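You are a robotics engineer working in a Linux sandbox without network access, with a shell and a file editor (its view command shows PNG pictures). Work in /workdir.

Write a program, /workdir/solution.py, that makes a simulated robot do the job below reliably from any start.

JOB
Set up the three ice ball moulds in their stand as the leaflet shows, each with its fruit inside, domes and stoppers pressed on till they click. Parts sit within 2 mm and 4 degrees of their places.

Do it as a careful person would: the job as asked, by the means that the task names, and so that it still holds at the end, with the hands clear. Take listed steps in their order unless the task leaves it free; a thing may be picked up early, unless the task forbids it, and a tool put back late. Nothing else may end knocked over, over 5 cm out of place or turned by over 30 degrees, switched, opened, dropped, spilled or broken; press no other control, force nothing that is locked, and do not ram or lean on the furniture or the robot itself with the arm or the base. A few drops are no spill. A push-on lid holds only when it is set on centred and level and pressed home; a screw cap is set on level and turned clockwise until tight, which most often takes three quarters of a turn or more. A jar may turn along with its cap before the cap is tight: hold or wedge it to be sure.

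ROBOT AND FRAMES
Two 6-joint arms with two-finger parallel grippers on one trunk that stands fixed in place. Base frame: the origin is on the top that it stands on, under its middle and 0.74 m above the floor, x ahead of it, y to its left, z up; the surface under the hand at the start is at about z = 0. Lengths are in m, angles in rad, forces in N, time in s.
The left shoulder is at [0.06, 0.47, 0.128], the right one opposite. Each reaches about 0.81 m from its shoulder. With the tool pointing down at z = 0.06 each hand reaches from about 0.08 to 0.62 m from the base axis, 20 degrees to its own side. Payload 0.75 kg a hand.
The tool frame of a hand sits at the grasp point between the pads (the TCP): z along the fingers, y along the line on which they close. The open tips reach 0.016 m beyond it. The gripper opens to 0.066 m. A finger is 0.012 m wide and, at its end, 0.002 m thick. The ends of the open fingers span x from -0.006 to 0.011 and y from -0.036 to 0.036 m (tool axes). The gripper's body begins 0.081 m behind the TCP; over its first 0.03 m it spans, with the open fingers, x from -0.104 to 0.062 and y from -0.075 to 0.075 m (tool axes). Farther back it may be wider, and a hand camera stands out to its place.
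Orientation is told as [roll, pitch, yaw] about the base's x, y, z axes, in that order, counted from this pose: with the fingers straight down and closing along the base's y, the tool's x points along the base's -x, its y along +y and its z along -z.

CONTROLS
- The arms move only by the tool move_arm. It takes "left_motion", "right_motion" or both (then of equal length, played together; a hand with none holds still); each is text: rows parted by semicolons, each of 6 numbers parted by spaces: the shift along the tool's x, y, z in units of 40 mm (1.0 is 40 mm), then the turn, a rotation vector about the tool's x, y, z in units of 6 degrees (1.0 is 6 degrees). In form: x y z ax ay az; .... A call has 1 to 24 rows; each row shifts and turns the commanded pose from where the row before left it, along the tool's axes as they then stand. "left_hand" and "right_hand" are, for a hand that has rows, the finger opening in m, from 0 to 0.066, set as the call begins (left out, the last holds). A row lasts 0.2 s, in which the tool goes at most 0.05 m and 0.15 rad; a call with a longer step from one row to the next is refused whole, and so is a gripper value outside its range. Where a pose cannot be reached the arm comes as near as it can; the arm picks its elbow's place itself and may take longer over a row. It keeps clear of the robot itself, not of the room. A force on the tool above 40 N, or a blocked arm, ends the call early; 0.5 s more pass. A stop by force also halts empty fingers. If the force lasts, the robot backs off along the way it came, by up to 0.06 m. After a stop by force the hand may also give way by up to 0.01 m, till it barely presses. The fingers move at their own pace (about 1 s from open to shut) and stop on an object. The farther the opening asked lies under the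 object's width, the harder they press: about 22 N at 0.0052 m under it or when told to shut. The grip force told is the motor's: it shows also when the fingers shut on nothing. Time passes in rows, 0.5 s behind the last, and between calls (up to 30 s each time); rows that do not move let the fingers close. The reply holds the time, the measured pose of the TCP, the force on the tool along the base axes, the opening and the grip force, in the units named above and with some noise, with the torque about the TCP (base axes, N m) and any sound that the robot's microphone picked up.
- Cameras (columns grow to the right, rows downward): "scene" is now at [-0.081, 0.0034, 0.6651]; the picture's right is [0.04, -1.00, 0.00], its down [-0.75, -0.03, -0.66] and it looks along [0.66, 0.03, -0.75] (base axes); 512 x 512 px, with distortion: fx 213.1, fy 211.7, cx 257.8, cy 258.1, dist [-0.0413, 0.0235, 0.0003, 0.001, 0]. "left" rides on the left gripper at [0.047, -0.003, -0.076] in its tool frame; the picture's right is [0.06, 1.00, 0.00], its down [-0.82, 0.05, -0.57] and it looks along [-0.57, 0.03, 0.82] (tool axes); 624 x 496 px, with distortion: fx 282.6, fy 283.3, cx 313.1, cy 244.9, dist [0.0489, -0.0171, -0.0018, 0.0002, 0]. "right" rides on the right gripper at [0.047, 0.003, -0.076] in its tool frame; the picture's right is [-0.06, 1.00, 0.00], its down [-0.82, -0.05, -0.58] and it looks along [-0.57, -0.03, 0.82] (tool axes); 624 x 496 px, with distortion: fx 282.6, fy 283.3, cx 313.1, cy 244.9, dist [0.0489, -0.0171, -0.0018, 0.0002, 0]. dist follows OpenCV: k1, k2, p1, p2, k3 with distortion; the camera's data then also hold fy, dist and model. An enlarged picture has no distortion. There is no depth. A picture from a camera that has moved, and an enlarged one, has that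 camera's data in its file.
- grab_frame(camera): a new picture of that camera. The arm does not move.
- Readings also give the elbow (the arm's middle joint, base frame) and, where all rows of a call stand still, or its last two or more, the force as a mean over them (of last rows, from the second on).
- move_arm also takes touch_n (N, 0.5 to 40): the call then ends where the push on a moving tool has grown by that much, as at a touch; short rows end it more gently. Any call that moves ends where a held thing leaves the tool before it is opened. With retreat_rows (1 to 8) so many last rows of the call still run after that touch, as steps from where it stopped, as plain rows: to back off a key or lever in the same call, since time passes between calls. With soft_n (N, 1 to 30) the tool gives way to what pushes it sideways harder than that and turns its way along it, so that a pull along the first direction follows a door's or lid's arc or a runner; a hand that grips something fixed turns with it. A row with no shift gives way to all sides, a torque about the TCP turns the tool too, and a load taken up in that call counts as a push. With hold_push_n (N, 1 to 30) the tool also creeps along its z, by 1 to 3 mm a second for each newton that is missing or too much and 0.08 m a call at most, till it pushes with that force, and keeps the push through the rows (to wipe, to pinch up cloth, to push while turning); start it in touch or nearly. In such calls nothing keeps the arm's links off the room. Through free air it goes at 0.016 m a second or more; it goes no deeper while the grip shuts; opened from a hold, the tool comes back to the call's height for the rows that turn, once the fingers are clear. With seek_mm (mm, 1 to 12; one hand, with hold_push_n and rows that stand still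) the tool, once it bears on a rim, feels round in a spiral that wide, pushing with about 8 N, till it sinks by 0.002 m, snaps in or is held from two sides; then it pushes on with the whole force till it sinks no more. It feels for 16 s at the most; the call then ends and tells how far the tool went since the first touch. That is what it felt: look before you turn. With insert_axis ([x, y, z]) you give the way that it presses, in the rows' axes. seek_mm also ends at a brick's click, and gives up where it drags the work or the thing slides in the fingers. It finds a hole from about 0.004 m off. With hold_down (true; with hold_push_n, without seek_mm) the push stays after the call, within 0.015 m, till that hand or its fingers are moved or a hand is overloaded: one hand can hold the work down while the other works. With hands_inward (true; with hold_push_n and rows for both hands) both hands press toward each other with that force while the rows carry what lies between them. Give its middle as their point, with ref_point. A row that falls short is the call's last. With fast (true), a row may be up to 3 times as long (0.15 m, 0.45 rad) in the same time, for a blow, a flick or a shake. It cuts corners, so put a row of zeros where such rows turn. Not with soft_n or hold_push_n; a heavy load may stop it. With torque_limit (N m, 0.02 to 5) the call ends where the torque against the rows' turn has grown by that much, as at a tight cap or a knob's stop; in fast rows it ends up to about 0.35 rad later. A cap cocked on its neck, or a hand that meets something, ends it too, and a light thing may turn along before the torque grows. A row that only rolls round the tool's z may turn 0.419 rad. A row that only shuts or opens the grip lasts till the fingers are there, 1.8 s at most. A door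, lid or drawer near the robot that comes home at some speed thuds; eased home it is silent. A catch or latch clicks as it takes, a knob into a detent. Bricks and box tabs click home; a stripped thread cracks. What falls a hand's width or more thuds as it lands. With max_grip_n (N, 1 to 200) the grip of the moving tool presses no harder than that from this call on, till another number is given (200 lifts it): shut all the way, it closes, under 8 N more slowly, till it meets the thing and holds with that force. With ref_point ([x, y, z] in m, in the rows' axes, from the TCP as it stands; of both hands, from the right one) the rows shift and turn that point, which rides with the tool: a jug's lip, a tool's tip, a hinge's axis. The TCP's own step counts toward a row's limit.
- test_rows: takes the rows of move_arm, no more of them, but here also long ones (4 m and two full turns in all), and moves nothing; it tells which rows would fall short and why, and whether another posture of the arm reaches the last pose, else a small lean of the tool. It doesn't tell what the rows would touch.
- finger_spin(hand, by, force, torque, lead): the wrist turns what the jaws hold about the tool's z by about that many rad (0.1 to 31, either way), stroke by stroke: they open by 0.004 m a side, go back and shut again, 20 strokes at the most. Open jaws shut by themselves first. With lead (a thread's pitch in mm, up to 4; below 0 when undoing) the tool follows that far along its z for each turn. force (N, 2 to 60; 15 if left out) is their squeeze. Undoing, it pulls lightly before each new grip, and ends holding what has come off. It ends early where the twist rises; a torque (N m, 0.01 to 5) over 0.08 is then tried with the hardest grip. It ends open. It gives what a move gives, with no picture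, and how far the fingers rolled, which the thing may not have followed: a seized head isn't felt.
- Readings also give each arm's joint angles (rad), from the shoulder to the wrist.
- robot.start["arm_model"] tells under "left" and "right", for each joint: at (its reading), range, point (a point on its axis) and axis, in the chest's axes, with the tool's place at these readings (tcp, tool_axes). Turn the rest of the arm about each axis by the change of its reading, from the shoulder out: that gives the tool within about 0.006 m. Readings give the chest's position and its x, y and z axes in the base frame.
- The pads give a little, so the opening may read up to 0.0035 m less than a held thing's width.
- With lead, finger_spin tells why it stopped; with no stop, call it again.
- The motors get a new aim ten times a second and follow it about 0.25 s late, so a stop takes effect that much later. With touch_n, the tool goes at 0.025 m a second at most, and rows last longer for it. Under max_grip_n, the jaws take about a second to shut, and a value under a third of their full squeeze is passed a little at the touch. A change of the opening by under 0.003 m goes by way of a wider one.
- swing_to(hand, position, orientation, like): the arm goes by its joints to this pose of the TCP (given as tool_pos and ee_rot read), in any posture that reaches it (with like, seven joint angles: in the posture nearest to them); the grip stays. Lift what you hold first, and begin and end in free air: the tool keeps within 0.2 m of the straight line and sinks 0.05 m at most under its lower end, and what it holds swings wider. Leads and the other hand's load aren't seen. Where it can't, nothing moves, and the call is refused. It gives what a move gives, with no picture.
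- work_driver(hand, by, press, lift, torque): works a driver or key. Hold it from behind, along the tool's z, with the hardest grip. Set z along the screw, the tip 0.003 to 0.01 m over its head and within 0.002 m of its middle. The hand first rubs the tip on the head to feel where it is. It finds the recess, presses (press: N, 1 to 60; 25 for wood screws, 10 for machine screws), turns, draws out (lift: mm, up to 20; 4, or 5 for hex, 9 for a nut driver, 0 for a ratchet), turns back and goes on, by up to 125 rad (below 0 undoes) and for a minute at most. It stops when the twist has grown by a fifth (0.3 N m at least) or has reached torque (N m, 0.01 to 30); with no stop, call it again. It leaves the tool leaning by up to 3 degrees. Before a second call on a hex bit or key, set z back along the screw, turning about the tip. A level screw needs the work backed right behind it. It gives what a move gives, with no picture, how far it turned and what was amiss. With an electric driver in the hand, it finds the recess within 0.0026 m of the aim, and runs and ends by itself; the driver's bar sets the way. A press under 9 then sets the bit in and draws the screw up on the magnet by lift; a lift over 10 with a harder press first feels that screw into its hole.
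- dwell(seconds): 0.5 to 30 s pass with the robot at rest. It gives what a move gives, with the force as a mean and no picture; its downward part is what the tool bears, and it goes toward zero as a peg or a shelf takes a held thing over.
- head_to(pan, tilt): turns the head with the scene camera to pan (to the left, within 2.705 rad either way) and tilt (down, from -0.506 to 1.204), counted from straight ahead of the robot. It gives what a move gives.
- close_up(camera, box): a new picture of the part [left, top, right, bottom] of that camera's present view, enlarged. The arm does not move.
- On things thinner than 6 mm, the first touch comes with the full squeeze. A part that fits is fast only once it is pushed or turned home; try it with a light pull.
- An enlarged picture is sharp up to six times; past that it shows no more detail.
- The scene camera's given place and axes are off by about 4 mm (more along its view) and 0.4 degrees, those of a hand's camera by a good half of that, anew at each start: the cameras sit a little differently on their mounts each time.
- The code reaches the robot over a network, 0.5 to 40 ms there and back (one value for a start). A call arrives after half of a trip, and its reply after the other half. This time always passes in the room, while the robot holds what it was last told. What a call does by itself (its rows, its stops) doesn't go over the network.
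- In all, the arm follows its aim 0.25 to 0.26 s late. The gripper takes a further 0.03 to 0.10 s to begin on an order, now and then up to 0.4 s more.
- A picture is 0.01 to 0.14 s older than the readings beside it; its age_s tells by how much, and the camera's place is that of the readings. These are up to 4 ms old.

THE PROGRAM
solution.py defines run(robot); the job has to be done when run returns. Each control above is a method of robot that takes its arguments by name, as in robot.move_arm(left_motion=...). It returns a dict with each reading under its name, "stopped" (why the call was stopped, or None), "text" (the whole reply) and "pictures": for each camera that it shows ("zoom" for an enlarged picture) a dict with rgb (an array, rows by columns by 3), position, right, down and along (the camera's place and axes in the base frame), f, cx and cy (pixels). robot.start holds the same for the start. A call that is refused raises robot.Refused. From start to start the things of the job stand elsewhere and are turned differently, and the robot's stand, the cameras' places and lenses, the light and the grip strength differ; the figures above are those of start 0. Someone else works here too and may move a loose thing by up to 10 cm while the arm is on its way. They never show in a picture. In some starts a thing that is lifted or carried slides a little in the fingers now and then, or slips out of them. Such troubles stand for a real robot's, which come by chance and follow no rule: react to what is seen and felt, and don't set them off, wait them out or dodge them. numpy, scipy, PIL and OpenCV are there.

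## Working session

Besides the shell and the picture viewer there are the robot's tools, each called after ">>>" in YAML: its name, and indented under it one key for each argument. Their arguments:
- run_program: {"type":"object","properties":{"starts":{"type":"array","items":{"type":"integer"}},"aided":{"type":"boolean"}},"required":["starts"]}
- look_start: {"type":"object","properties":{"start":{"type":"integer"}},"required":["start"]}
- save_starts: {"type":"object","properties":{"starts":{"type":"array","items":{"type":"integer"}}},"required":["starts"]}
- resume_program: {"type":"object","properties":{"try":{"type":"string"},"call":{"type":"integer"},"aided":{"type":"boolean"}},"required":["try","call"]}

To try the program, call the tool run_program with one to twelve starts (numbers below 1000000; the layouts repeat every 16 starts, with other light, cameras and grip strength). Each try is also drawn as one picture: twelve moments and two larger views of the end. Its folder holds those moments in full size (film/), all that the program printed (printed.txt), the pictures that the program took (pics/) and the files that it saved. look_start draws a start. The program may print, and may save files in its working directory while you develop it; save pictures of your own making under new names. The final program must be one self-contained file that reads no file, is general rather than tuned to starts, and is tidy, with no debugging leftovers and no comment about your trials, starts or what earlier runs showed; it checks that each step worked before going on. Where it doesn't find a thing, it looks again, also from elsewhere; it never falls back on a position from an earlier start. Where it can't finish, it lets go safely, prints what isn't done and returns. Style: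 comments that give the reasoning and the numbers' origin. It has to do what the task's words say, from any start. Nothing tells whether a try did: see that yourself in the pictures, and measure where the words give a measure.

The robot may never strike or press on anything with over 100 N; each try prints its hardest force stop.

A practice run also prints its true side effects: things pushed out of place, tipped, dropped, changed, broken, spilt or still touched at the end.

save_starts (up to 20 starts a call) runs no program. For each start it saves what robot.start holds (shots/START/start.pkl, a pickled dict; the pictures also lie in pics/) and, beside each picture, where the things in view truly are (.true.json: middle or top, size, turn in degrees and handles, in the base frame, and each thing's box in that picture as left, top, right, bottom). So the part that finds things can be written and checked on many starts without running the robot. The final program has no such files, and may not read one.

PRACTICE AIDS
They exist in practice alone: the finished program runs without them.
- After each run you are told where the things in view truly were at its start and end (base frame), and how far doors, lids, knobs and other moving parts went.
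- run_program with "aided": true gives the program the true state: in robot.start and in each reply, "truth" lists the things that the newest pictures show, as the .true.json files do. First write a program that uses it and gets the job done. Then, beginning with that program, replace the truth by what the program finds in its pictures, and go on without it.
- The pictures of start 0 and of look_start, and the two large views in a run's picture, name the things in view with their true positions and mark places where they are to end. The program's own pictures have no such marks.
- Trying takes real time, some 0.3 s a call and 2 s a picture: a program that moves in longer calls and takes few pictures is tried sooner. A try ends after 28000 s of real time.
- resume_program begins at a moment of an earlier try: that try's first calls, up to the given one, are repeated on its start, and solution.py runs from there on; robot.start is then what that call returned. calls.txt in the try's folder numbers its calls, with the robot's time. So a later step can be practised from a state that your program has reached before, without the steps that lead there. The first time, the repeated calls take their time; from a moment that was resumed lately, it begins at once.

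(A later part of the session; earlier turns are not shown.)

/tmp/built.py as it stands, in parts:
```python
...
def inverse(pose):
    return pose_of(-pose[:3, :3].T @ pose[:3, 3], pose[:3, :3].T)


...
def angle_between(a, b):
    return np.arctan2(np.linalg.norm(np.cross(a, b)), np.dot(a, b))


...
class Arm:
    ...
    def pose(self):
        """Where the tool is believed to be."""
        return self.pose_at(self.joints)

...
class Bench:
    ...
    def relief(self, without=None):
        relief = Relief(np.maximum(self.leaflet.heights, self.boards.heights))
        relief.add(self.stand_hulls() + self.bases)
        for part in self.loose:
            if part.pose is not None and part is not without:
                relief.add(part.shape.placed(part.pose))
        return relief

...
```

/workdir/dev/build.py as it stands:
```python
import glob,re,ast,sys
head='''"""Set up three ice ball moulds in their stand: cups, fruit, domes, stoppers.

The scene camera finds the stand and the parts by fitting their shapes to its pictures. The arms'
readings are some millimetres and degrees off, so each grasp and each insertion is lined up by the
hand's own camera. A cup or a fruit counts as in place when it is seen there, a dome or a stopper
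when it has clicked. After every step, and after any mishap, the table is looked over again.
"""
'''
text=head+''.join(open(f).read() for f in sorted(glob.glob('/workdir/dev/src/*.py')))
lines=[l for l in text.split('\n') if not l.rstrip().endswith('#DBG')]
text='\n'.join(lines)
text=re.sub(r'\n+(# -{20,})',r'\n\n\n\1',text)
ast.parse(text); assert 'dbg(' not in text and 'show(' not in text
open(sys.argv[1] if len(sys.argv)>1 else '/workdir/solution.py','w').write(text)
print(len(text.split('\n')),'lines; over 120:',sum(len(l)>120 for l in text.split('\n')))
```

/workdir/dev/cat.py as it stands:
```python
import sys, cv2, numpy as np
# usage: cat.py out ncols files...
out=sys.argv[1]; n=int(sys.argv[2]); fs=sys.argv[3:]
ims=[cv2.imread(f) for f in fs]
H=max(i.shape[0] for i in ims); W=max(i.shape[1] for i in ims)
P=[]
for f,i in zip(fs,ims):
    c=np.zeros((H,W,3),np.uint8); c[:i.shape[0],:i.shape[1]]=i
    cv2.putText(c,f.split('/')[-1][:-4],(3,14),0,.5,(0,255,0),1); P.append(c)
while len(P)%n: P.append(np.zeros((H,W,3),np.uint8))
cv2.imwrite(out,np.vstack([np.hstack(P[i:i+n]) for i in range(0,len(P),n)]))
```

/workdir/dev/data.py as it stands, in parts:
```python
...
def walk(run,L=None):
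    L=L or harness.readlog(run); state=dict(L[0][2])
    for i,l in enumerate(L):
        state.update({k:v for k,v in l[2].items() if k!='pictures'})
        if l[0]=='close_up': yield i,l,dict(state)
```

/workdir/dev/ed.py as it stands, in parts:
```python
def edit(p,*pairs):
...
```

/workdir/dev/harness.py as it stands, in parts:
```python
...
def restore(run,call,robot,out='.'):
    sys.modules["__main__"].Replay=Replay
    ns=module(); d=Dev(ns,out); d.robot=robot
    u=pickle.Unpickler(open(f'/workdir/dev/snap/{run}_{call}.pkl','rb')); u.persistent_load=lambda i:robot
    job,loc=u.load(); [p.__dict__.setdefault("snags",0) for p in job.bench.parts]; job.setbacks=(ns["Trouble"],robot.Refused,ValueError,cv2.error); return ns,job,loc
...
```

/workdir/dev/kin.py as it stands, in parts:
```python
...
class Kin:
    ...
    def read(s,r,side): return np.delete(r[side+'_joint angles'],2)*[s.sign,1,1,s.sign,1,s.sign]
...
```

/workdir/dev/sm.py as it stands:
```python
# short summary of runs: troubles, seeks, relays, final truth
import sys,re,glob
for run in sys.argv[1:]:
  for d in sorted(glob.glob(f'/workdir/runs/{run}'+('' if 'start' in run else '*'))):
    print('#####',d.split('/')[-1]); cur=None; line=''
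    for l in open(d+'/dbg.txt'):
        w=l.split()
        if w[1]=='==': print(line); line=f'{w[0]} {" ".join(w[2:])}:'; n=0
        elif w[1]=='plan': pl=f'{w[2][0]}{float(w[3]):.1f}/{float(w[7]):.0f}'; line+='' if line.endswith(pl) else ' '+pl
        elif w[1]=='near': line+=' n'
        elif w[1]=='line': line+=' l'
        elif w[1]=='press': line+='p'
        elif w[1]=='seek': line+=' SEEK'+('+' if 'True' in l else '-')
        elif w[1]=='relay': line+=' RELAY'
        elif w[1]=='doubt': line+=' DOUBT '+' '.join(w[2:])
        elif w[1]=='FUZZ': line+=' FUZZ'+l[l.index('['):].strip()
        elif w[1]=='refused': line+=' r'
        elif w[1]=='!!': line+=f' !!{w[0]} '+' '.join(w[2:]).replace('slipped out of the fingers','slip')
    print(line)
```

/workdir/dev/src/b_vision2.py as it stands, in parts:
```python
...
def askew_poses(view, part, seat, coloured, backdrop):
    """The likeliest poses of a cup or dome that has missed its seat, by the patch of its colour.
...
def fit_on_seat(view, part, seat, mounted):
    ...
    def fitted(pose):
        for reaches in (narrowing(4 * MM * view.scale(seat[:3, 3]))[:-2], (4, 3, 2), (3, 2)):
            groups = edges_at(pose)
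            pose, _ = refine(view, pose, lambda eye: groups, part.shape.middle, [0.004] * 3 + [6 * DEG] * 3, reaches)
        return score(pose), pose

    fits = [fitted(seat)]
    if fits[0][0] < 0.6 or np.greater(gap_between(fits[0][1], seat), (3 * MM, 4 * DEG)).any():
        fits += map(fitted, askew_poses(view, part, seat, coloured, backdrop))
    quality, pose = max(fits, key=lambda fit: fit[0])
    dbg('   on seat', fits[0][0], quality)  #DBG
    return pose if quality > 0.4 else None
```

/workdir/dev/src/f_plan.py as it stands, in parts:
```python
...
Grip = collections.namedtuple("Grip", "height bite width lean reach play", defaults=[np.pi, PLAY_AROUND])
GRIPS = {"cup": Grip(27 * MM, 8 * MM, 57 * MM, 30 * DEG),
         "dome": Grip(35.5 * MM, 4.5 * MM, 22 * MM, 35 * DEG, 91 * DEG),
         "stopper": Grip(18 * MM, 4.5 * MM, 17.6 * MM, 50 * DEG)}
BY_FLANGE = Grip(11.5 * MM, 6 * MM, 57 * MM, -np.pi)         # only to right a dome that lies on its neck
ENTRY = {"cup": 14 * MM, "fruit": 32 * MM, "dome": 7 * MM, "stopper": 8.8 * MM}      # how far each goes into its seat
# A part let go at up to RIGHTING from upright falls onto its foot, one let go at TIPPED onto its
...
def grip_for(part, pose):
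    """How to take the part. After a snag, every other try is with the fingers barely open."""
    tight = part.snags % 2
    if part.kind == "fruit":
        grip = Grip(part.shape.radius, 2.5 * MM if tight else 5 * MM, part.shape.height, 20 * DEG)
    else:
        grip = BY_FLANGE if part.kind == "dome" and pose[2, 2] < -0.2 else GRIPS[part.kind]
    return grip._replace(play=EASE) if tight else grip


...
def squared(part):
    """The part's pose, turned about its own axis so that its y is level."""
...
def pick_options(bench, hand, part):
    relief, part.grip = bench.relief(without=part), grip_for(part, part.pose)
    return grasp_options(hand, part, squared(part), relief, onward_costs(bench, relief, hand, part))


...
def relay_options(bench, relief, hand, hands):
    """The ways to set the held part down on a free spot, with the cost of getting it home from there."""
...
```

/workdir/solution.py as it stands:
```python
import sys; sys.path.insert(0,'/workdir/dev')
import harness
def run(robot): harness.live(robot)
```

>>> run_program:
  starts: [24,55,26,45,34,37]
  aided: true

```text
start 24: the program ran to its end; ended at 838 s after 601 calls; force stops 0; side effects: none; picture: runs/033_start24/film.png
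truly, at the start (base frame, m): mould cup middle [0.19, 0.362, 0.018], turned -66.0 degrees; cherry middle [0.437, 0.437, 0.011], turned -17.0 degrees; mould cup middle [0.421, 0.266, 0.029], turned 70.0 degrees; melon ball middle [0.198, 0.266, 0.012], turned 62.0 degrees; mould cup middle [0.27, 0.424, 0.029], turned -92.0 degrees; green grape middle [0.4, 0.074, 0.01], turned 167.0 degrees; mould dome middle [0.212, -0.252, 0.028], turned -14.0 degrees; mould stopper middle [0.175, 0.088, 0.012], turned 149.0 degrees; mould dome middle [0.396, -0.042, 0.021], turned -157.0 degrees; mould stopper middle [0.425, -0.116, 0.012], turned 14.0 degrees; mould dome middle [0.394, -0.32, 0.032], turned 68.0 degrees; mould stopper middle [0.428, 0.023, 0.012], turned 174.0 degrees; ice mould stand middle [0.28, 0.05, 0.012], turned -90.0 degrees; dome board middle [0.332, -0.244, 0.01], turned -104.0 degrees; fruit board middle [0.325, 0.318, 0.007], turned -90.0 degrees; ice ball moulds leaflet middle [0.578, 0.034, 0.133], turned -90.0 degrees
truly, at the end (base frame, m): mould cup middle [0.286, 0.126, 0.028], turned -110.0 degrees; mould cup middle [0.285, 0.051, 0.028], turned 70.0 degrees; mould cup middle [0.285, -0.026, 0.028], turned -167.0 degrees; green grape middle [0.285, -0.027, 0.026], turned -178.0 degrees; mould dome middle [0.286, 0.126, 0.06], turned 50.0 degrees; mould stopper middle [0.286, 0.126, 0.083], turned 163.0 degrees; mould dome middle [0.285, 0.051, 0.06], turned -142.0 degrees; mould stopper middle [0.171, 0.154, 0.009], turned 120.0 degrees; mould dome middle [0.285, -0.026, 0.06], turned 113.0 degrees; mould stopper middle [0.285, -0.026, 0.083], turned -173.0 degrees; fruit board middle [0.325, 0.318, 0.007], turned -90.0 degrees; dome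 board middle [0.332, -0.244, 0.01], turned -104.0 degrees; checked tea towel middle [0.267, 0.699, 0.019], its own corners [[0.354, 0.665, 0.01], [0.28, 0.741, 0.001], [0.174, 0.782, 0.001], [0.284, 0.634, 0.042]], 20% lying open; cocktail napkin middle [0.105, 0.698, 0.015], its own corners [[0.082, 0.72, 0.004], [0.071, 0.82, 0.001], [0.094, 0.636, 0.033], [0.187, 0.652, 0.001]], 32% lying open
Looking again: the blue dome has moved.
Looking again: there is nowhere to set the pink stopper down.
Looking again: there is nowhere to set the pink stopper down.
Looking again: there is nowhere to set the pink stopper down.
Not in place: pink stopper.

start 55: the program ran to its end; ended at 613 s after 428 calls; force stops 0; side effects: none; picture: runs/033_start55/film.png
truly, at the start (base frame, m): mould cup middle [0.339, 0.295, 0.029], turned -151.0 degrees; cherry middle [0.256, 0.328, 0.022], turned 8.0 degrees; mould cup middle [0.4, 0.067, 0.018], turned 42.0 degrees; melon ball middle [0.178, 0.299, 0.012], turned 101.0 degrees; mould cup middle [0.233, 0.449, 0.024], turned 145.0 degrees; green grape middle [0.331, 0.472, 0.01], turned -83.0 degrees; mould dome middle [0.411, -0.364, 0.021], turned 95.0 degrees; mould stopper middle [0.446, -0.123, 0.009], turned -86.0 degrees; mould dome middle [0.456, -0.279, 0.021], turned 162.0 degrees; mould stopper middle [0.356, -0.367, 0.012], turned -33.0 degrees; mould dome middle [0.341, -0.261, 0.032], turned 41.0 degrees; mould stopper middle [0.189, -0.03, 0.012], turned 32.0 degrees; dome board middle [0.325, -0.218, 0.01], turned -90.0 degrees; ice mould stand middle [0.28, 0.05, 0.012], turned -90.0 degrees; fruit board middle [0.319, 0.311, 0.007], turned -93.0 degrees; ice ball moulds leaflet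 middle [0.583, 0.021, 0.133], turned -85.0 degrees
truly, at the end (base frame, m): mould cup middle [0.285, 0.126, 0.028], turned 179.0 degrees; cherry middle [0.286, 0.126, 0.027], turned -6.0 degrees; mould cup middle [0.285, 0.051, 0.028], turned 57.0 degrees; mould cup middle [0.285, -0.026, 0.028], turned -21.0 degrees; green grape middle [0.285, -0.027, 0.026], turned -160.0 degrees; mould dome middle [0.285, 0.126, 0.06], turned 128.0 degrees; mould stopper middle [0.285, 0.126, 0.083], turned 121.0 degrees; mould dome middle [0.285, 0.051, 0.06], turned -170.0 degrees; mould stopper middle [0.285, 0.051, 0.083], turned 12.0 degrees; mould dome middle [0.285, -0.026, 0.06], turned 50.0 degrees; mould stopper middle [0.285, -0.026, 0.083], turned 16.0 degrees; fruit board middle [0.319, 0.311, 0.007], turned -93.0 degrees; dome board middle [0.325, -0.218, 0.01], turned -90.0 degrees; checked tea towel middle [0.267, 0.699, 0.019], its own corners [[0.354, 0.665, 0.01], [0.28, 0.741, 0.001], [0.174, 0.782, 0.001], [0.284, 0.634, 0.042]], 20% lying open; cocktail napkin middle [0.105, 0.698, 0.015], its own corners [[0.082, 0.72, 0.004], [0.071, 0.82, 0.001], [0.094, 0.636, 0.033], [0.187, 0.652, 0.001]], 32% lying open; ice mould stand middle [0.28, 0.05, 0.012], turned -90.0 degrees
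All three moulds are set up.

start 26: the program ran to its end; ended at 560 s after 409 calls; force stops 0; side effects: none; picture: runs/033_start26/film.png
truly, at the start (base frame, m): mould cup middle [0.4, 0.343, 0.024], turned 78.0 degrees; cherry middle [0.345, 0.178, 0.011], turned 77.0 degrees; mould cup middle [0.282, 0.328, 0.029], turned 26.0 degrees; melon ball middle [0.175, 0.401, 0.023], turned -13.0 degrees; mould cup middle [0.136, 0.277, 0.018], turned 25.0 degrees; green grape middle [0.358, 0.47, 0.01], turned 96.0 degrees; mould dome middle [0.124, -0.194, 0.021], turned -49.0 degrees; mould stopper middle [0.362, -0.266, 0.023], turned 136.0 degrees; mould dome middle [0.346, -0.198, 0.032], turned -87.0 degrees; mould stopper middle [0.19, -0.26, 0.023], turned -70.0 degrees; mould dome middle [0.375, 0.055, 0.021], turned -168.0 degrees; mould stopper middle [0.122, -0.098, 0.012], turned 64.0 degrees; ice mould stand middle [0.23, 0.05, 0.012], turned -90.0 degrees; ice ball moulds leaflet middle [0.553, 0.083, 0.133], turned -92.0 degrees; dome board middle [0.275, -0.218, 0.01], turned -90.0 degrees; fruit board middle [0.275, 0.318, 0.007], turned -90.0 degrees
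truly, at the end (base frame, m): mould cup middle [0.235, 0.126, 0.028], turned -26.0 degrees; cherry middle [0.235, 0.125, 0.027], turned 109.0 degrees; mould cup middle [0.235, 0.051, 0.028], turned -5.0 degrees; mould cup middle [0.235, -0.025, 0.028], turned -6.0 degrees; green grape middle [0.235, -0.024, 0.026], turned 21.0 degrees; mould dome middle [0.235, 0.126, 0.06], turned -14.0 degrees; mould stopper middle [0.235, 0.126, 0.083], turned -150.0 degrees; mould dome middle [0.235, 0.051, 0.06], turned -55.0 degrees; mould stopper middle [0.235, 0.051, 0.083], turned -101.0 degrees; mould dome middle [0.235, -0.025, 0.06], turned 176.0 degrees; mould stopper middle [0.235, -0.025, 0.083], turned 77.0 degrees; fruit board middle [0.275, 0.318, 0.007], turned -90.0 degrees; dome board middle [0.275, -0.218, 0.01], turned -90.0 degrees; checked tea towel middle [0.217, 0.699, 0.019], its own corners [[0.304, 0.665, 0.01], [0.23, 0.741, 0.001], [0.124, 0.782, 0.001], [0.234, 0.634, 0.042]], 20% lying open; cocktail napkin middle [0.055, 0.698, 0.015], its own corners [[0.032, 0.72, 0.004], [0.021, 0.82, 0.001], [0.044, 0.636, 0.033], [0.137, 0.652, 0.001]], 32% lying open; ice ball moulds leaflet middle [0.553, 0.083, 0.133], turned -92.0 degrees
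Looking again: the blue dome has moved.
All three moulds are set up.

start 45: the program ran to its end; ended at 555 s after 396 calls; force stops 0; side effects: none; picture: runs/033_start45/film.png
truly, at the start (base frame, m): mould cup middle [0.38, 0.241, 0.029], turned 159.0 degrees; cherry middle [0.438, 0.181, 0.011], turned 179.0 degrees; mould cup middle [0.477, 0.323, 0.023], turned 33.0 degrees; melon ball middle [0.259, 0.444, 0.023], turned 120.0 degrees; mould cup middle [0.39, 0.057, 0.018], turned 17.0 degrees; green grape middle [0.299, 0.367, 0.021], turned 19.0 degrees; mould dome middle [0.399, -0.383, 0.022], turned 105.0 degrees; mould stopper middle [0.39, -0.069, 0.012], turned 79.0 degrees; mould dome middle [0.176, -0.054, 0.021], turned 177.0 degrees; mould stopper middle [0.41, -0.217, 0.009], turned 79.0 degrees; mould dome middle [0.207, -0.39, 0.021], turned 38.0 degrees; mould stopper middle [0.291, -0.342, 0.023], turned -135.0 degrees; dome board middle [0.289, -0.245, 0.01], turned -92.0 degrees; fruit board middle [0.35, 0.33, 0.007], turned -93.0 degrees; ice mould stand middle [0.28, 0.05, 0.012], turned -90.0 degrees; ice ball moulds leaflet middle [0.588, 0.034, 0.133], turned -86.0 degrees
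truly, at the end (base frame, m): mould cup middle [0.285, 0.126, 0.028], turned 114.0 degrees; cherry middle [0.285, 0.127, 0.027], turned 179.0 degrees; mould cup middle [0.285, 0.05, 0.028], turned -58.0 degrees; mould cup middle [0.284, -0.026, 0.028], turned -43.0 degrees; green grape middle [0.285, -0.025, 0.026], turned 19.0 degrees; mould dome middle [0.285, 0.126, 0.06], turned -163.0 degrees; mould stopper middle [0.285, 0.126, 0.083], turned 94.0 degrees; mould dome middle [0.285, 0.05, 0.06], turned -171.0 degrees; mould stopper middle [0.285, 0.05, 0.083], turned 15.0 degrees; mould dome middle [0.284, -0.026, 0.06], turned 70.0 degrees; mould stopper middle [0.284, -0.026, 0.083], turned -106.0 degrees; fruit board middle [0.35, 0.33, 0.007], turned -93.0 degrees; dome board middle [0.289, -0.245, 0.01], turned -92.0 degrees; checked tea towel middle [0.267, 0.699, 0.019], its own corners [[0.354, 0.665, 0.01], [0.28, 0.741, 0.001], [0.174, 0.782, 0.001], [0.284, 0.634, 0.042]], 20% lying open; cocktail napkin middle [0.105, 0.698, 0.015], its own corners [[0.082, 0.72, 0.004], [0.071, 0.82, 0.001], [0.094, 0.636, 0.033], [0.187, 0.652, 0.001]], 32% lying open; ice mould stand middle [0.28, 0.05, 0.012], turned -90.0 degrees
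All three moulds are set up.

start 34: the program ran to its end; ended at 555 s after 406 calls; force stops 0; side effects: none; picture: runs/033_start34/film.png
truly, at the start (base frame, m): mould cup middle [0.211, 0.279, 0.026], turned -91.0 degrees; cherry middle [0.321, 0.343, 0.022], turned 35.0 degrees; mould cup middle [0.399, 0.121, 0.018], turned -32.0 degrees; melon ball middle [0.315, 0.281, 0.023], turned -96.0 degrees; mould cup middle [0.413, 0.474, 0.018], turned 62.0 degrees; green grape middle [0.191, 0.207, 0.01], turned 12.0 degrees; mould dome middle [0.214, -0.322, 0.032], turned -14.0 degrees; mould stopper middle [0.221, -0.193, 0.023], turned 82.0 degrees; mould dome middle [0.304, -0.319, 0.032], turned -144.0 degrees; mould stopper middle [0.416, -0.275, 0.009], turned -98.0 degrees; mould dome middle [0.183, 0.022, 0.021], turned -76.0 degrees; mould stopper middle [0.447, -0.174, 0.012], turned -155.0 degrees; dome board middle [0.3, -0.227, 0.01], turned -97.0 degrees; fruit board middle [0.325, 0.318, 0.007], turned -90.0 degrees; ice ball moulds leaflet middle [0.562, 0.08, 0.133], turned -89.0 degrees; ice mould stand middle [0.28, 0.05, 0.012], turned -90.0 degrees
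truly, at the end (base frame, m): mould cup middle [0.285, 0.126, 0.028], turned -168.0 degrees; cherry middle [0.284, 0.126, 0.027], turned -11.0 degrees; mould cup middle [0.285, 0.051, 0.028], turned -18.0 degrees; melon ball middle [0.284, 0.051, 0.028], turned -111.0 degrees; mould cup middle [0.285, -0.025, 0.028], turned -76.0 degrees; mould dome middle [0.285, 0.126, 0.06], turned -30.0 degrees; mould stopper middle [0.285, 0.126, 0.083], turned -58.0 degrees; mould dome middle [0.285, 0.051, 0.06], turned -99.0 degrees; mould stopper middle [0.285, 0.051, 0.083], turned 91.0 degrees; mould dome middle [0.285, -0.025, 0.06], turned -78.0 degrees; mould stopper middle [0.285, -0.025, 0.083], turned 100.0 degrees; fruit board middle [0.325, 0.318, 0.007], turned -90.0 degrees; dome board middle [0.3, -0.227, 0.01], turned -97.0 degrees; checked tea towel middle [0.267, 0.7, 0.019], its own corners [[0.354, 0.665, 0.01], [0.28, 0.741, 0.001], [0.174, 0.782, 0.001], [0.284, 0.634, 0.042]], 20% lying open; cocktail napkin middle [0.105, 0.698, 0.015], its own corners [[0.082, 0.72, 0.004], [0.071, 0.82, 0.001], [0.094, 0.636, 0.033], [0.187, 0.652, 0.001]], 32% lying open; ice ball moulds leaflet middle [0.562, 0.08, 0.133], turned -89.0 degrees
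Looking again: the blue stopper has moved.
All three moulds are set up.

start 37: the program ran to its end; ended at 569 s after 408 calls; force stops 0; side effects: none; picture: runs/033_start37/film.png
truly, at the start (base frame, m): mould cup middle [0.207, 0.253, 0.023], turned -146.0 degrees; cherry middle [0.239, 0.36, 0.022], turned -9.0 degrees; mould cup middle [0.272, 0.473, 0.018], turned -34.0 degrees; melon ball middle [0.202, 0.104, 0.012], turned 73.0 degrees; mould cup middle [0.315, 0.231, 0.029], turned 144.0 degrees; green grape middle [0.183, 0.17, 0.01], turned 103.0 degrees; mould dome middle [0.4, -0.364, 0.028], turned -151.0 degrees; mould stopper middle [0.241, -0.11, 0.012], turned 43.0 degrees; mould dome middle [0.406, -0.237, 0.032], turned 63.0 degrees; mould stopper middle [0.193, -0.017, 0.012], turned 166.0 degrees; mould dome middle [0.207, -0.22, 0.021], turned 64.0 degrees; mould stopper middle [0.366, 0.062, 0.012], turned 79.0 degrees; fruit board middle [0.337, 0.308, 0.007], turned -93.0 degrees; dome board middle [0.341, -0.239, 0.01], turned -93.0 degrees; ice mould stand middle [0.28, 0.05, 0.012], turned -90.0 degrees; ice ball moulds leaflet middle [0.613, 0.082, 0.133], turned -90.0 degrees
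truly, at the end (base frame, m): mould cup middle [0.285, 0.126, 0.028], turned -116.0 degrees; mould cup middle [0.285, 0.05, 0.028], turned -127.0 degrees; mould cup middle [0.286, -0.026, 0.028], turned 68.0 degrees; mould dome middle [0.285, 0.126, 0.06], turned 18.0 degrees; mould stopper middle [0.285, 0.126, 0.083], turned 102.0 degrees; mould dome middle [0.285, 0.05, 0.06], turned 77.0 degrees; mould stopper middle [0.285, 0.05, 0.083], turned 166.0 degrees; mould dome middle [0.286, -0.026, 0.06], turned 63.0 degrees; mould stopper middle [0.286, -0.026, 0.083], turned 137.0 degrees; fruit board middle [0.337, 0.308, 0.007], turned -93.0 degrees; dome board middle [0.341, -0.239, 0.01], turned -93.0 degrees; checked tea towel middle [0.267, 0.699, 0.019], its own corners [[0.354, 0.665, 0.01], [0.28, 0.741, 0.001], [0.174, 0.782, 0.001], [0.284, 0.634, 0.042]], 20% lying open; cocktail napkin middle [0.105, 0.698, 0.015], its own corners [[0.082, 0.72, 0.004], [0.071, 0.82, 0.001], [0.094, 0.636, 0.033], [0.187, 0.652, 0.001]], 32% lying open; ice mould stand middle [0.28, 0.05, 0.012], turned -90.0 degrees
All three moulds are set up.
```

```bash
cd /workdir/dev; python3 sm.py 033 | cut -c1-200 | grep -v "^$" | grep "####\|RELAY\|!!\|SEEK-\|DOUBT\| r r"; grep -c . ../runs/033_start24/dbg.txt; awk '/== pink stopper/{f=1} f' ../runs/033_start24/dbg.txt | grep "plan\|relay\|seat \|spot\|held\|refused\|set down" | cut -c1-130 | head -50
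```

```text
##### 033_start24
209 blue dome: r1.4/30 !!216 the blue dome has moved
222 blue dome: r1.8/20 n n l lp SEEK+ DOUBT pink cup
361 pink stopper: r17.4/180 n RELAY
384 pink stopper: l17.3/180 n n RELAY !!396 there is nowhere to set the pink stopper down RELAY
404 pink stopper: r17.5/180 n RELAY
426 pink stopper: r17.5/180 n RELAY !!436 there is nowhere to set the pink stopper down RELAY
444 pink stopper: r17.7/180 r17.4/180 n RELAY
470 pink stopper: l17.4/180 n n RELAY !!482 there is nowhere to set the pink stopper down RELAY
490 pink stopper: r17.7/180 r16.9/180 n RELAY
515 pink stopper: r17.4/180 n RELAY
537 pink stopper: l17.3/160 n RELAY
##### 033_start26
154 melon ball: r r r l0.6/10 n l l
211 blue dome: r1.2/20 !!218 the blue dome has moved
##### 033_start34
291 blue stopper: r2.1/20 !!298 the blue stopper has moved
##### 033_start37
94 teal cup: l0.7/0 n l lpp SEEK+ DOUBT pink cup
273 teal dome: r0.0/0 n l lppp DOUBT teal cup
##### 033_start45
##### 033_start55
262 teal dome: r0.0/0 n l lpp SEEK- SEEK+
293 blue stopper: r11.5/90 r10.7/90 n n RELAY
322 blue stopper: l6.7/50 l5.2/50 n n n l lppp DOUBT pink cup
543
364   spot [-1.06 -1.27 0.01] 179.99
365  plan right 17.44 tilt 0.00 lean 180.00 [0.74 0.67 1.27 0.07 1.23 -0.83]
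371   held 0.72 0.72 [-0.56 0.00 0.59] [0.02 0.02 -0.00]
371  seat inf None
372  relay (23.90, [0.18 0.04 0.02])
375   held 0.75 0.75 [-0.38 0.01 0.88] [0.02 0.01 -0.00]
377   set down [0.12 -0.07 1.22] [0.4 -0.8 9.1]
384    on seat 0.75 0.75
384    on seat 0.80 0.80
384    on seat 0.79 0.79
387   spot [0.53 2.65 0.00] 178.33
388  plan left 17.32 tilt 0.00 lean 180.00 [-1.29 0.47 1.64 0.00 1.06 0.03]
396   held 0.66 0.66 [-0.25 -0.01 0.28] [-0.00 0.05 -0.00]
396  seat inf None
396  relay None
396  relay None
404    on seat 0.75 0.75
404    on seat 0.80 0.80
404    on seat 0.80 0.80
407   spot [1.65 1.30 -0.00] 178.97
408  plan right 17.47 tilt 0.00 lean 180.00 [1.30 0.70 1.20 0.07 1.26 0.25]
414   held 0.72 0.72 [0.01 -0.08 -0.10] [-0.03 0.07 0.00]
414  seat inf None
415  relay (24.33, [0.38 -0.08 0.02])
417   held 0.68 0.68 [0.01 -0.00 0.15] [-0.01 0.02 0.00]
419   set down [0.86 0.76 -0.88] [1.3 0.2 8.2]
426    on seat 0.75 0.75
426    on seat 0.80 0.80
426    on seat 0.79 0.79
429   spot [-1.06 -0.49 0.00] 179.98
430  plan right 17.51 tilt 0.00 lean 180.00 [0.85 0.64 1.31 0.07 1.21 1.63]
436   held 0.69 0.69 [-1.03 -0.06 0.57] [-0.01 0.03 0.00]
436  seat inf None
436  relay None
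436  relay None
444    on seat 0.75 0.75
444    on seat 0.80 0.80
444    on seat 0.79 0.79
447   spot [-0.18 -1.17 0.00] 179.97
448  plan right 17.73 tilt 0.00 lean 180.00 [0.85 0.68 1.24 0.07 1.24 0.33]
450   spot [-0.15 -0.01 -0.00] 179.18
451  plan right 17.35 tilt 0.00 lean 180.00 [0.85 0.68 1.24 0.07 1.24 0.33]
457   held 0.70 0.70 [-0.40 0.17 0.19] [0.06 0.03 0.00]
457  seat inf None
458  relay (24.47, [0.18 -0.02 0.02])
461   held 0.75 0.75 [-0.04 0.05 0.23] [0.05 0.01 0.00]
463   set down [-0.50 -0.11 0.46] [-0.6 -1.5 12.9]
470    on seat 0.75 0.75
470    on seat 0.80 0.80
470    on seat 0.79 0.79
```

```bash
cd /workdir/dev; for s in 24 37 55; do grep -B3 "doubt" ../runs/033_start$s/dbg.txt | grep "mounted\|on seat" | tr '\n' '|'; echo; done; cat ../runs/033_*/dbg.txt | grep mounted | tr -d '[]' | awk '{print int($4+0.5), int($5+0.5)}' | sort -n | uniq -c | awk '{printf "%s:%smm/%s ",$1,$2,$3}'; echo; for x in 24:209 26:211 34:291; do s=${x%:*}; c=${x#*:}; awk -v c=$c '$1>=c && $1<=c+20' ../runs/033_start$s/dbg.txt | grep "spot\|near\|!!" | cut -c1-100; done; python3 cat.py ../view/p.png 3 $(for x in 24:216 26:218 34:298; do echo ../runs/033_start${x%:*}/dbg/${x#*:}.jpg; done); python3 -c "
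import cv2; i=cv2.imread('/workdir/view/p.png'); cv2.imwrite('/workdir/view/p.png',cv2.resize(i,None,fx=1320/i.shape[1],fy=1320/i.shape[1],interpolation=cv2.INTER_AREA))"
```

```text
253    mounted blue [1.91 0.26]|253    on seat 0.65 0.71|253    mounted pink [3.6 9.4]|
124    mounted blue [1.74 2.87]|124    on seat 0.77 0.78|124    mounted pink [4.0 7.9]|301    mounted blue [2.59 0.38]|301    on seat 0.81 0.81|301    mounted teal [2.7 12.1]|
358    mounted blue [2.11 0.56]|358    on seat 0.79 0.80|358    mounted pink [3.6 10.2]|
1:0mm/2 45:1mm/0 33:1mm/1 6:1mm/2 1:1mm/3 2:1mm/4 25:2mm/0 39:2mm/1 21:2mm/2 5:2mm/3 3:2mm/4 6:3mm/0 15:3mm/1 1:3mm/12 2:3mm/2 4:3mm/3 4:3mm/4 2:3mm/5 3:4mm/1 1:4mm/10 2:4mm/2 3:4mm/3 4:4mm/4 1:4mm/8 1:4mm/9 1:5mm/0 2:5mm/1 2:5mm/3 2:5mm/4 1:6mm/3 
213   spot [-1.15 1.98 0.04] 19.85
216 !! the blue dome has moved
225   spot [0.04 0.96 -0.64] 0.42
228   near 0.94 [-0.04 1.28 0.22] miss [2.06 1.00 -0.83]
215   spot [-0.27 1.61 0.28] 0.30
218 !! the blue dome has moved
227   spot [1.67 -0.41 -0.45] 0.34
230   near 0.96 [0.07 -0.26 0.15] miss [2.44 -0.63 2.23]
295   spot [-0.25 1.42 0.00] 0.59
298 !! the blue stopper has moved
308   spot [-1.62 0.26 -0.01] 2.62
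311   near 0.88 [0.97 -0.28 0.69] miss [0.01 -0.45 -0.74]
```

View /workdir/view/p.png

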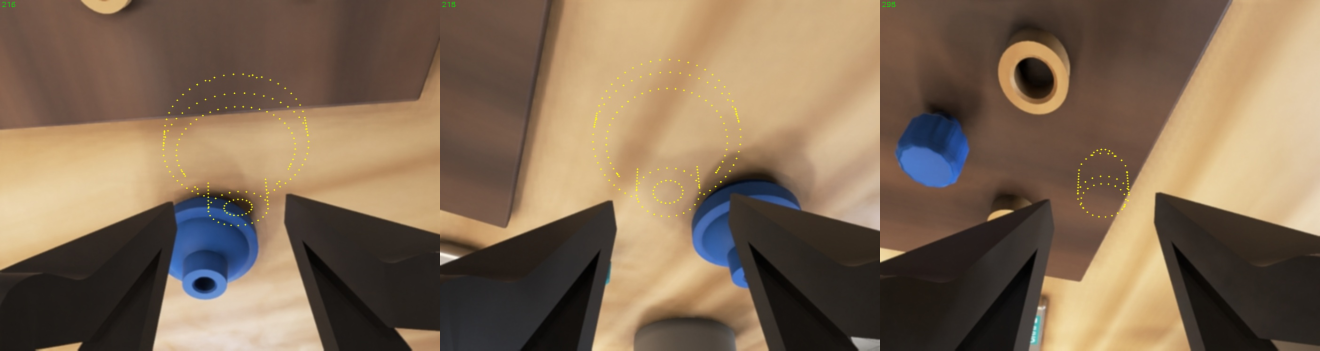

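```bash
cd /workdir/dev; cat > /tmp/e1.py <<'EOF'
from ed import edit
edit('f_plan.py',
("BY_FLANGE = Grip(11.5 * MM, 6 * MM, 57 * MM, -np.pi)         # only to right a dome that lies on its neck\n",
'''# These serve only to right a part that is upside down.
INVERTED_GRIPS = {"cup": Grip(12 * MM, 8 * MM, 57 * MM, -np.pi),
                  "dome": Grip(11.5 * MM, 6 * MM, 57 * MM, -np.pi),
                  "stopper": Grip(15 * MM, 3.5 * MM, 17.6 * MM, -np.pi)}
'''),
('''BY_FLANGE if part.kind == "dome" and pose[2, 2] < -0.2 else GRIPS[part.kind]''','''(INVERTED_GRIPS if pose[2, 2] < -0.2 else GRIPS)[part.kind]'''))
edit('b_vision2.py',
("        fits += map(fitted, askew_poses(view, part, seat, coloured, backdrop))\n",
"        # Of many tries, one is bound to fit a little better by chance.\n        fits += [(quality - 0.08, pose) for quality, pose in map(fitted, askew_poses(view, part, seat, coloured, backdrop))]\n"))
EOF
PYTHONPATH=. python3 /tmp/e1.py; time python3 harness.py 033_start24 364 | tail -1; cat > x8.py <<'EOF'
import harness, numpy as np, sys, time
class R:
    class Refused(Exception): pass
    log=[0]
ns,job,loc=harness.restore('033_start24',364,R,'/tmp/rp'); globals().update(ns); ns['dbg']=lambda *a:None
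part=loc['hover_over']['part']; bench=job.bench
o=sorted([x for h in job.hands for x in pick_options(bench,h,part)],key=lambda x:x[0])
for c,p,h in o[:4]: print(round(c,1),h.side,round(angle_between(p[:3,2],-squared(part)[:3,2])/DEG))
c,p,h=o[0]; h.held,h.grasp=part,inverse(p)@squared(part); part.pose=None
t=time.time(); o=sorted(relay_options(bench,bench.relief(),h,job.hands),key=lambda x:x[0]); print(time.time()-t)
for c,p,h in o[:4]:
    q=p@h.grasp; print(round(c,1),q[:3,3].round(3),q[:3,2].round(2),round(angle_between(p[:3,2],-UP)/DEG))
EOF
python3 x8.py
```

```text
Looking again: the blue dome has moved.
12.2 right 160
12.2 right 150
12.2 right 160
12.2 right 160
1.2397613525390625
13.2 [ 0.171 -0.085  0.018] [ 0.75  0.43 -0.5 ] 40
14.0 [0.175 0.031 0.018] [ 0.43  0.75 -0.5 ] 40
31.9 [ 0.171 -0.085  0.018] [ 0.75  0.43 -0.5 ] 41
32.1 [ 0.171 -0.085  0.018] [ 0.75  0.43 -0.5 ] 41
real	1m11.285s
user	1m9.944s
sys	0m1.422s
```

```bash
cd /workdir/dev; ls -l --time-style=full-iso ../runs/033_start*/src.txt ../runs/033_start*/dbg.txt | awk '{print substr($7,1,8),$9}' | paste - - | cut -c1-90; python3 build.py /tmp/built.py; cat > lint.py <<'EOF'
import ast,sys,collections
s=open('/tmp/built.py').read(); t=ast.parse(s)
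used=collections.Counter()
for n in ast.walk(t):
    if isinstance(n,ast.Name) and isinstance(n.ctx,ast.Load): used[n.id]+=1
    if isinstance(n,ast.Attribute) and isinstance(n.ctx,ast.Load): used[n.attr]+=1
for n in ast.walk(t):
    if isinstance(n,(ast.FunctionDef,ast.ClassDef)) and not used[n.name] and not n.name.startswith('__'): print('unused def',n.name)
    if isinstance(n,ast.Attribute) and isinstance(n.ctx,ast.Store) and not used[n.attr]: print('unused attr',n.attr)
    if isinstance(n,ast.FunctionDef):
        loads={m.id for m in ast.walk(n) if isinstance(m,ast.Name) and isinstance(m.ctx,ast.Load)}
        for m in ast.walk(n):
            if isinstance(m,ast.Name) and isinstance(m.ctx,ast.Store) and m.id not in loads and m.id!='_': print('unused local',n.name,m.id)
        for a in n.args.args:
            if a.arg not in loads and a.arg!='self': print('unused arg',n.name,a.arg)
for n in t.body:
    if isinstance(n,ast.Assign):
        for m in ast.walk(n):
            if isinstance(m,ast.Name) and isinstance(m.ctx,ast.Store) and not used[m.id]: print('unused const',m.id)
import builtins
defined={m.id for m in ast.walk(t) if isinstance(m,ast.Name) and isinstance(m.ctx,ast.Store)}|{n.name for n in ast.walk(t) if isinstance(n,(ast.FunctionDef,ast.ClassDef,ast.ExceptHandler))}|{a.arg for a in ast.walk(t) if isinstance(a,ast.arg)}|{(a.asname or a.name) for a in ast.walk(t) if isinstance(a,ast.alias)}|set(dir(builtins))
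print('undefined',{m.id for m in ast.walk(t) if isinstance(m,ast.Name)}-defined)
for l in s.split('\n'):
    if len(l)>120: print(l)
EOF
python3 lint.py
```

```text
16:15:22 ../runs/033_start24/dbg.txt	16:03:17 ../runs/033_start24/src.txt
16:11:56 ../runs/033_start26/dbg.txt	16:03:33 ../runs/033_start26/src.txt
16:11:43 ../runs/033_start34/dbg.txt	16:03:36 ../runs/033_start34/src.txt
16:11:39 ../runs/033_start37/dbg.txt	16:03:15 ../runs/033_start37/src.txt
16:11:40 ../runs/033_start45/dbg.txt	16:03:17 ../runs/033_start45/src.txt
16:12:38 ../runs/033_start55/dbg.txt	16:03:18 ../runs/033_start55/src.txt
2221 lines; over 120: 19
undefined set()
        groups += [(body, edges.moved(body.pose)) for edges in body.solid.edges(apply(inverse(body.pose), eye), body.colour)]
    return np.count_nonzero(blob) * (view.rays(pixel) @ view.pose[:3, 2]) / view.scale(view.on_level(pixel, height)) ** 2
        return [fit_part(view, blob, part, floor, depth_spread) for floor in floors_at(view.on_level(centroid(blob), 20 * MM))
        outline, *inner = [edges.only(unblocked(apply(pose, edges.points), view.eye, RINGS)) for edges in part.edges(eye)]
        fits += [(quality - 0.08, pose) for quality, pose in map(fitted, askew_poses(view, part, seat, coloured, backdrop))]
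        found = self.sight(view, rivals, lambda place: np.linalg.norm((place - focus)[:2]) < within, depth_spread, focus, known)
        return np.linalg.norm(miss[:2]), abs(miss[2]), 0 if part.kind == "fruit" else angle_between(part.pose[:3, 2], UP)
        pose, _ = refine(view, part.pose, part.edges, part.shape.middle, [0.004, 0.004, 0.002] + [DEG] * 3, (6, 4, 3, 2))
            return np.concatenate([errors] + [np.r_[(a - b)[:3, 3] / MM, turn_vector(a[:3, :3] @ b[:3, :3].T) / (0.4 * DEG)]
            borne = np.concatenate([support(local, grasp, edges) for edges in edges_of(apply(inverse(grasp), local.eye))])
        count = max(1.2 * gap_between(hand.pose_at(line[-1]), hand.pose_at(last))[0] / stride, np.abs(last - line[-1]).max() / 0.12)
        heights = np.maximum(heights, np.where(lacking > 0, heights + lacking - slope * np.maximum(steps - 1, 0), 0).max(axis=1))
    up, down = ([hand.pose_at(hand.at_height(line[k], level)) for level in np.arange(ends[k][2, 3], heights[k] - 0.02, 0.04)[1:]]
    drawn_in = [apply(inverse(bench.stand), pose[:3, 3] + [0, np.sign(hand.shoulder[1]) * 0.09, 0]) for pose in (here, goal)]
            for cost, pose in spun(hand, pose_of(point), backed(pose_of(rotation=turn([0, lean, 0]) @ TOOL_DOWN), distance),
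            if min(relief.clearance(points).min(), off_mast(points).min()) > 0.012 and hand.strain(hand.joints_for(pose)) < 4:
        choice = self.first_allowed([(cost + 2 * (unlike is not None and pose[:3, 0] @ unlike[:3, 0] > -0.3), pose, hand)
            if not hand.see_held(view, blends=part.kind == "stopper") and (wary and not attempt or part.kind != "stopper"):
                if stopped or hand.clicks > clicks or height() > aim + 4 * MM or part.kind == "cup" and height() < 1.5 * MM:
```

```bash
cd /workdir; ls; ls dev dev/src; wc -l dev/src/*.py; python3 dev/build.py /tmp/built.py; python3 dev/lint.py
```

```text
dev
pics
runs
shots
solution.py
start0
view
dev:
__pycache__
build.py
c1.py
cal1.pkl
cal2.pkl
cat.py
collect.py
data.py
ed.py
f1.py
f2.py
f3.py
f4.py
g1.py
g2.py
g3.py
g4.py
geo.py
h1.py
h2.py
h3.py
h4.py
h5.py
h6.py
h7.py
h8.py
h9.py
harness.py
held
held_ds.py
held_t.py
held_v.py
k1.py
kin.py
l.py
lib.py
lint.py
live.py
looks_017_start0.pkl
mont.py
p1.py
p2.py
p3.py
p4.py
probe.pkl
pv.py
r1.py
s1.py
s2.py
seat
seat_ds.py
seat_lib.py
sm.py
snap
src
src_017
src_028
src_032
surv.py
t.py
t2.py
x1.json
x1.py
x2.py
x3.py
x4.py
x5.py
x6.py
x7.py
x8.py

dev/src:
a_base.py
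b_vision.py
b_vision2.py
c_arm.py
d_bench.py
e_hand.py
f_plan.py
g_job.py
    87 dev/src/a_base.py
   334 dev/src/b_vision.py
   409 dev/src/b_vision2.py
   213 dev/src/c_arm.py
   376 dev/src/d_bench.py
   134 dev/src/e_hand.py
   273 dev/src/f_plan.py
   420 dev/src/g_job.py
  2246 total
2221 lines; over 120: 19
undefined set()
        groups += [(body, edges.moved(body.pose)) for edges in body.solid.edges(apply(inverse(body.pose), eye), body.colour)]
    return np.count_nonzero(blob) * (view.rays(pixel) @ view.pose[:3, 2]) / view.scale(view.on_level(pixel, height)) ** 2
        return [fit_part(view, blob, part, floor, depth_spread) for floor in floors_at(view.on_level(centroid(blob), 20 * MM))
        outline, *inner = [edges.only(unblocked(apply(pose, edges.points), view.eye, RINGS)) for edges in part.edges(eye)]
        fits += [(quality - 0.08, pose) for quality, pose in map(fitted, askew_poses(view, part, seat, coloured, backdrop))]
        found = self.sight(view, rivals, lambda place: np.linalg.norm((place - focus)[:2]) < within, depth_spread, focus, known)
        return np.linalg.norm(miss[:2]), abs(miss[2]), 0 if part.kind == "fruit" else angle_between(part.pose[:3, 2], UP)
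        pose, _ = refine(view, part.pose, part.edges, part.shape.middle, [0.004, 0.004, 0.002] + [DEG] * 3, (6, 4, 3, 2))
            return np.concatenate([errors] + [np.r_[(a - b)[:3, 3] / MM, turn_vector(a[:3, :3] @ b[:3, :3].T) / (0.4 * DEG)]
            borne = np.concatenate([support(local, grasp, edges) for edges in edges_of(apply(inverse(grasp), local.eye))])
        count = max(1.2 * gap_between(hand.pose_at(line[-1]), hand.pose_at(last))[0] / stride, np.abs(last - line[-1]).max() / 0.12)
        heights = np.maximum(heights, np.where(lacking > 0, heights + lacking - slope * np.maximum(steps - 1, 0), 0).max(axis=1))
    up, down = ([hand.pose_at(hand.at_height(line[k], level)) for level in np.arange(ends[k][2, 3], heights[k] - 0.02, 0.04)[1:]]
    drawn_in = [apply(inverse(bench.stand), pose[:3, 3] + [0, np.sign(hand.shoulder[1]) * 0.09, 0]) for pose in (here, goal)]
            for cost, pose in spun(hand, pose_of(point), backed(pose_of(rotation=turn([0, lean, 0]) @ TOOL_DOWN), distance),
            if min(relief.clearance(points).min(), off_mast(points).min()) > 0.012 and hand.strain(hand.joints_for(pose)) < 4:
        choice = self.first_allowed([(cost + 2 * (unlike is not None and pose[:3, 0] @ unlike[:3, 0] > -0.3), pose, hand)
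            if not hand.see_held(view, blends=part.kind == "stopper") and (wary and not attempt or part.kind != "stopper"):
                if stopped or hand.clicks > clicks or height() > aim + 4 * MM or part.kind == "cup" and height() < 1.5 * MM:
```

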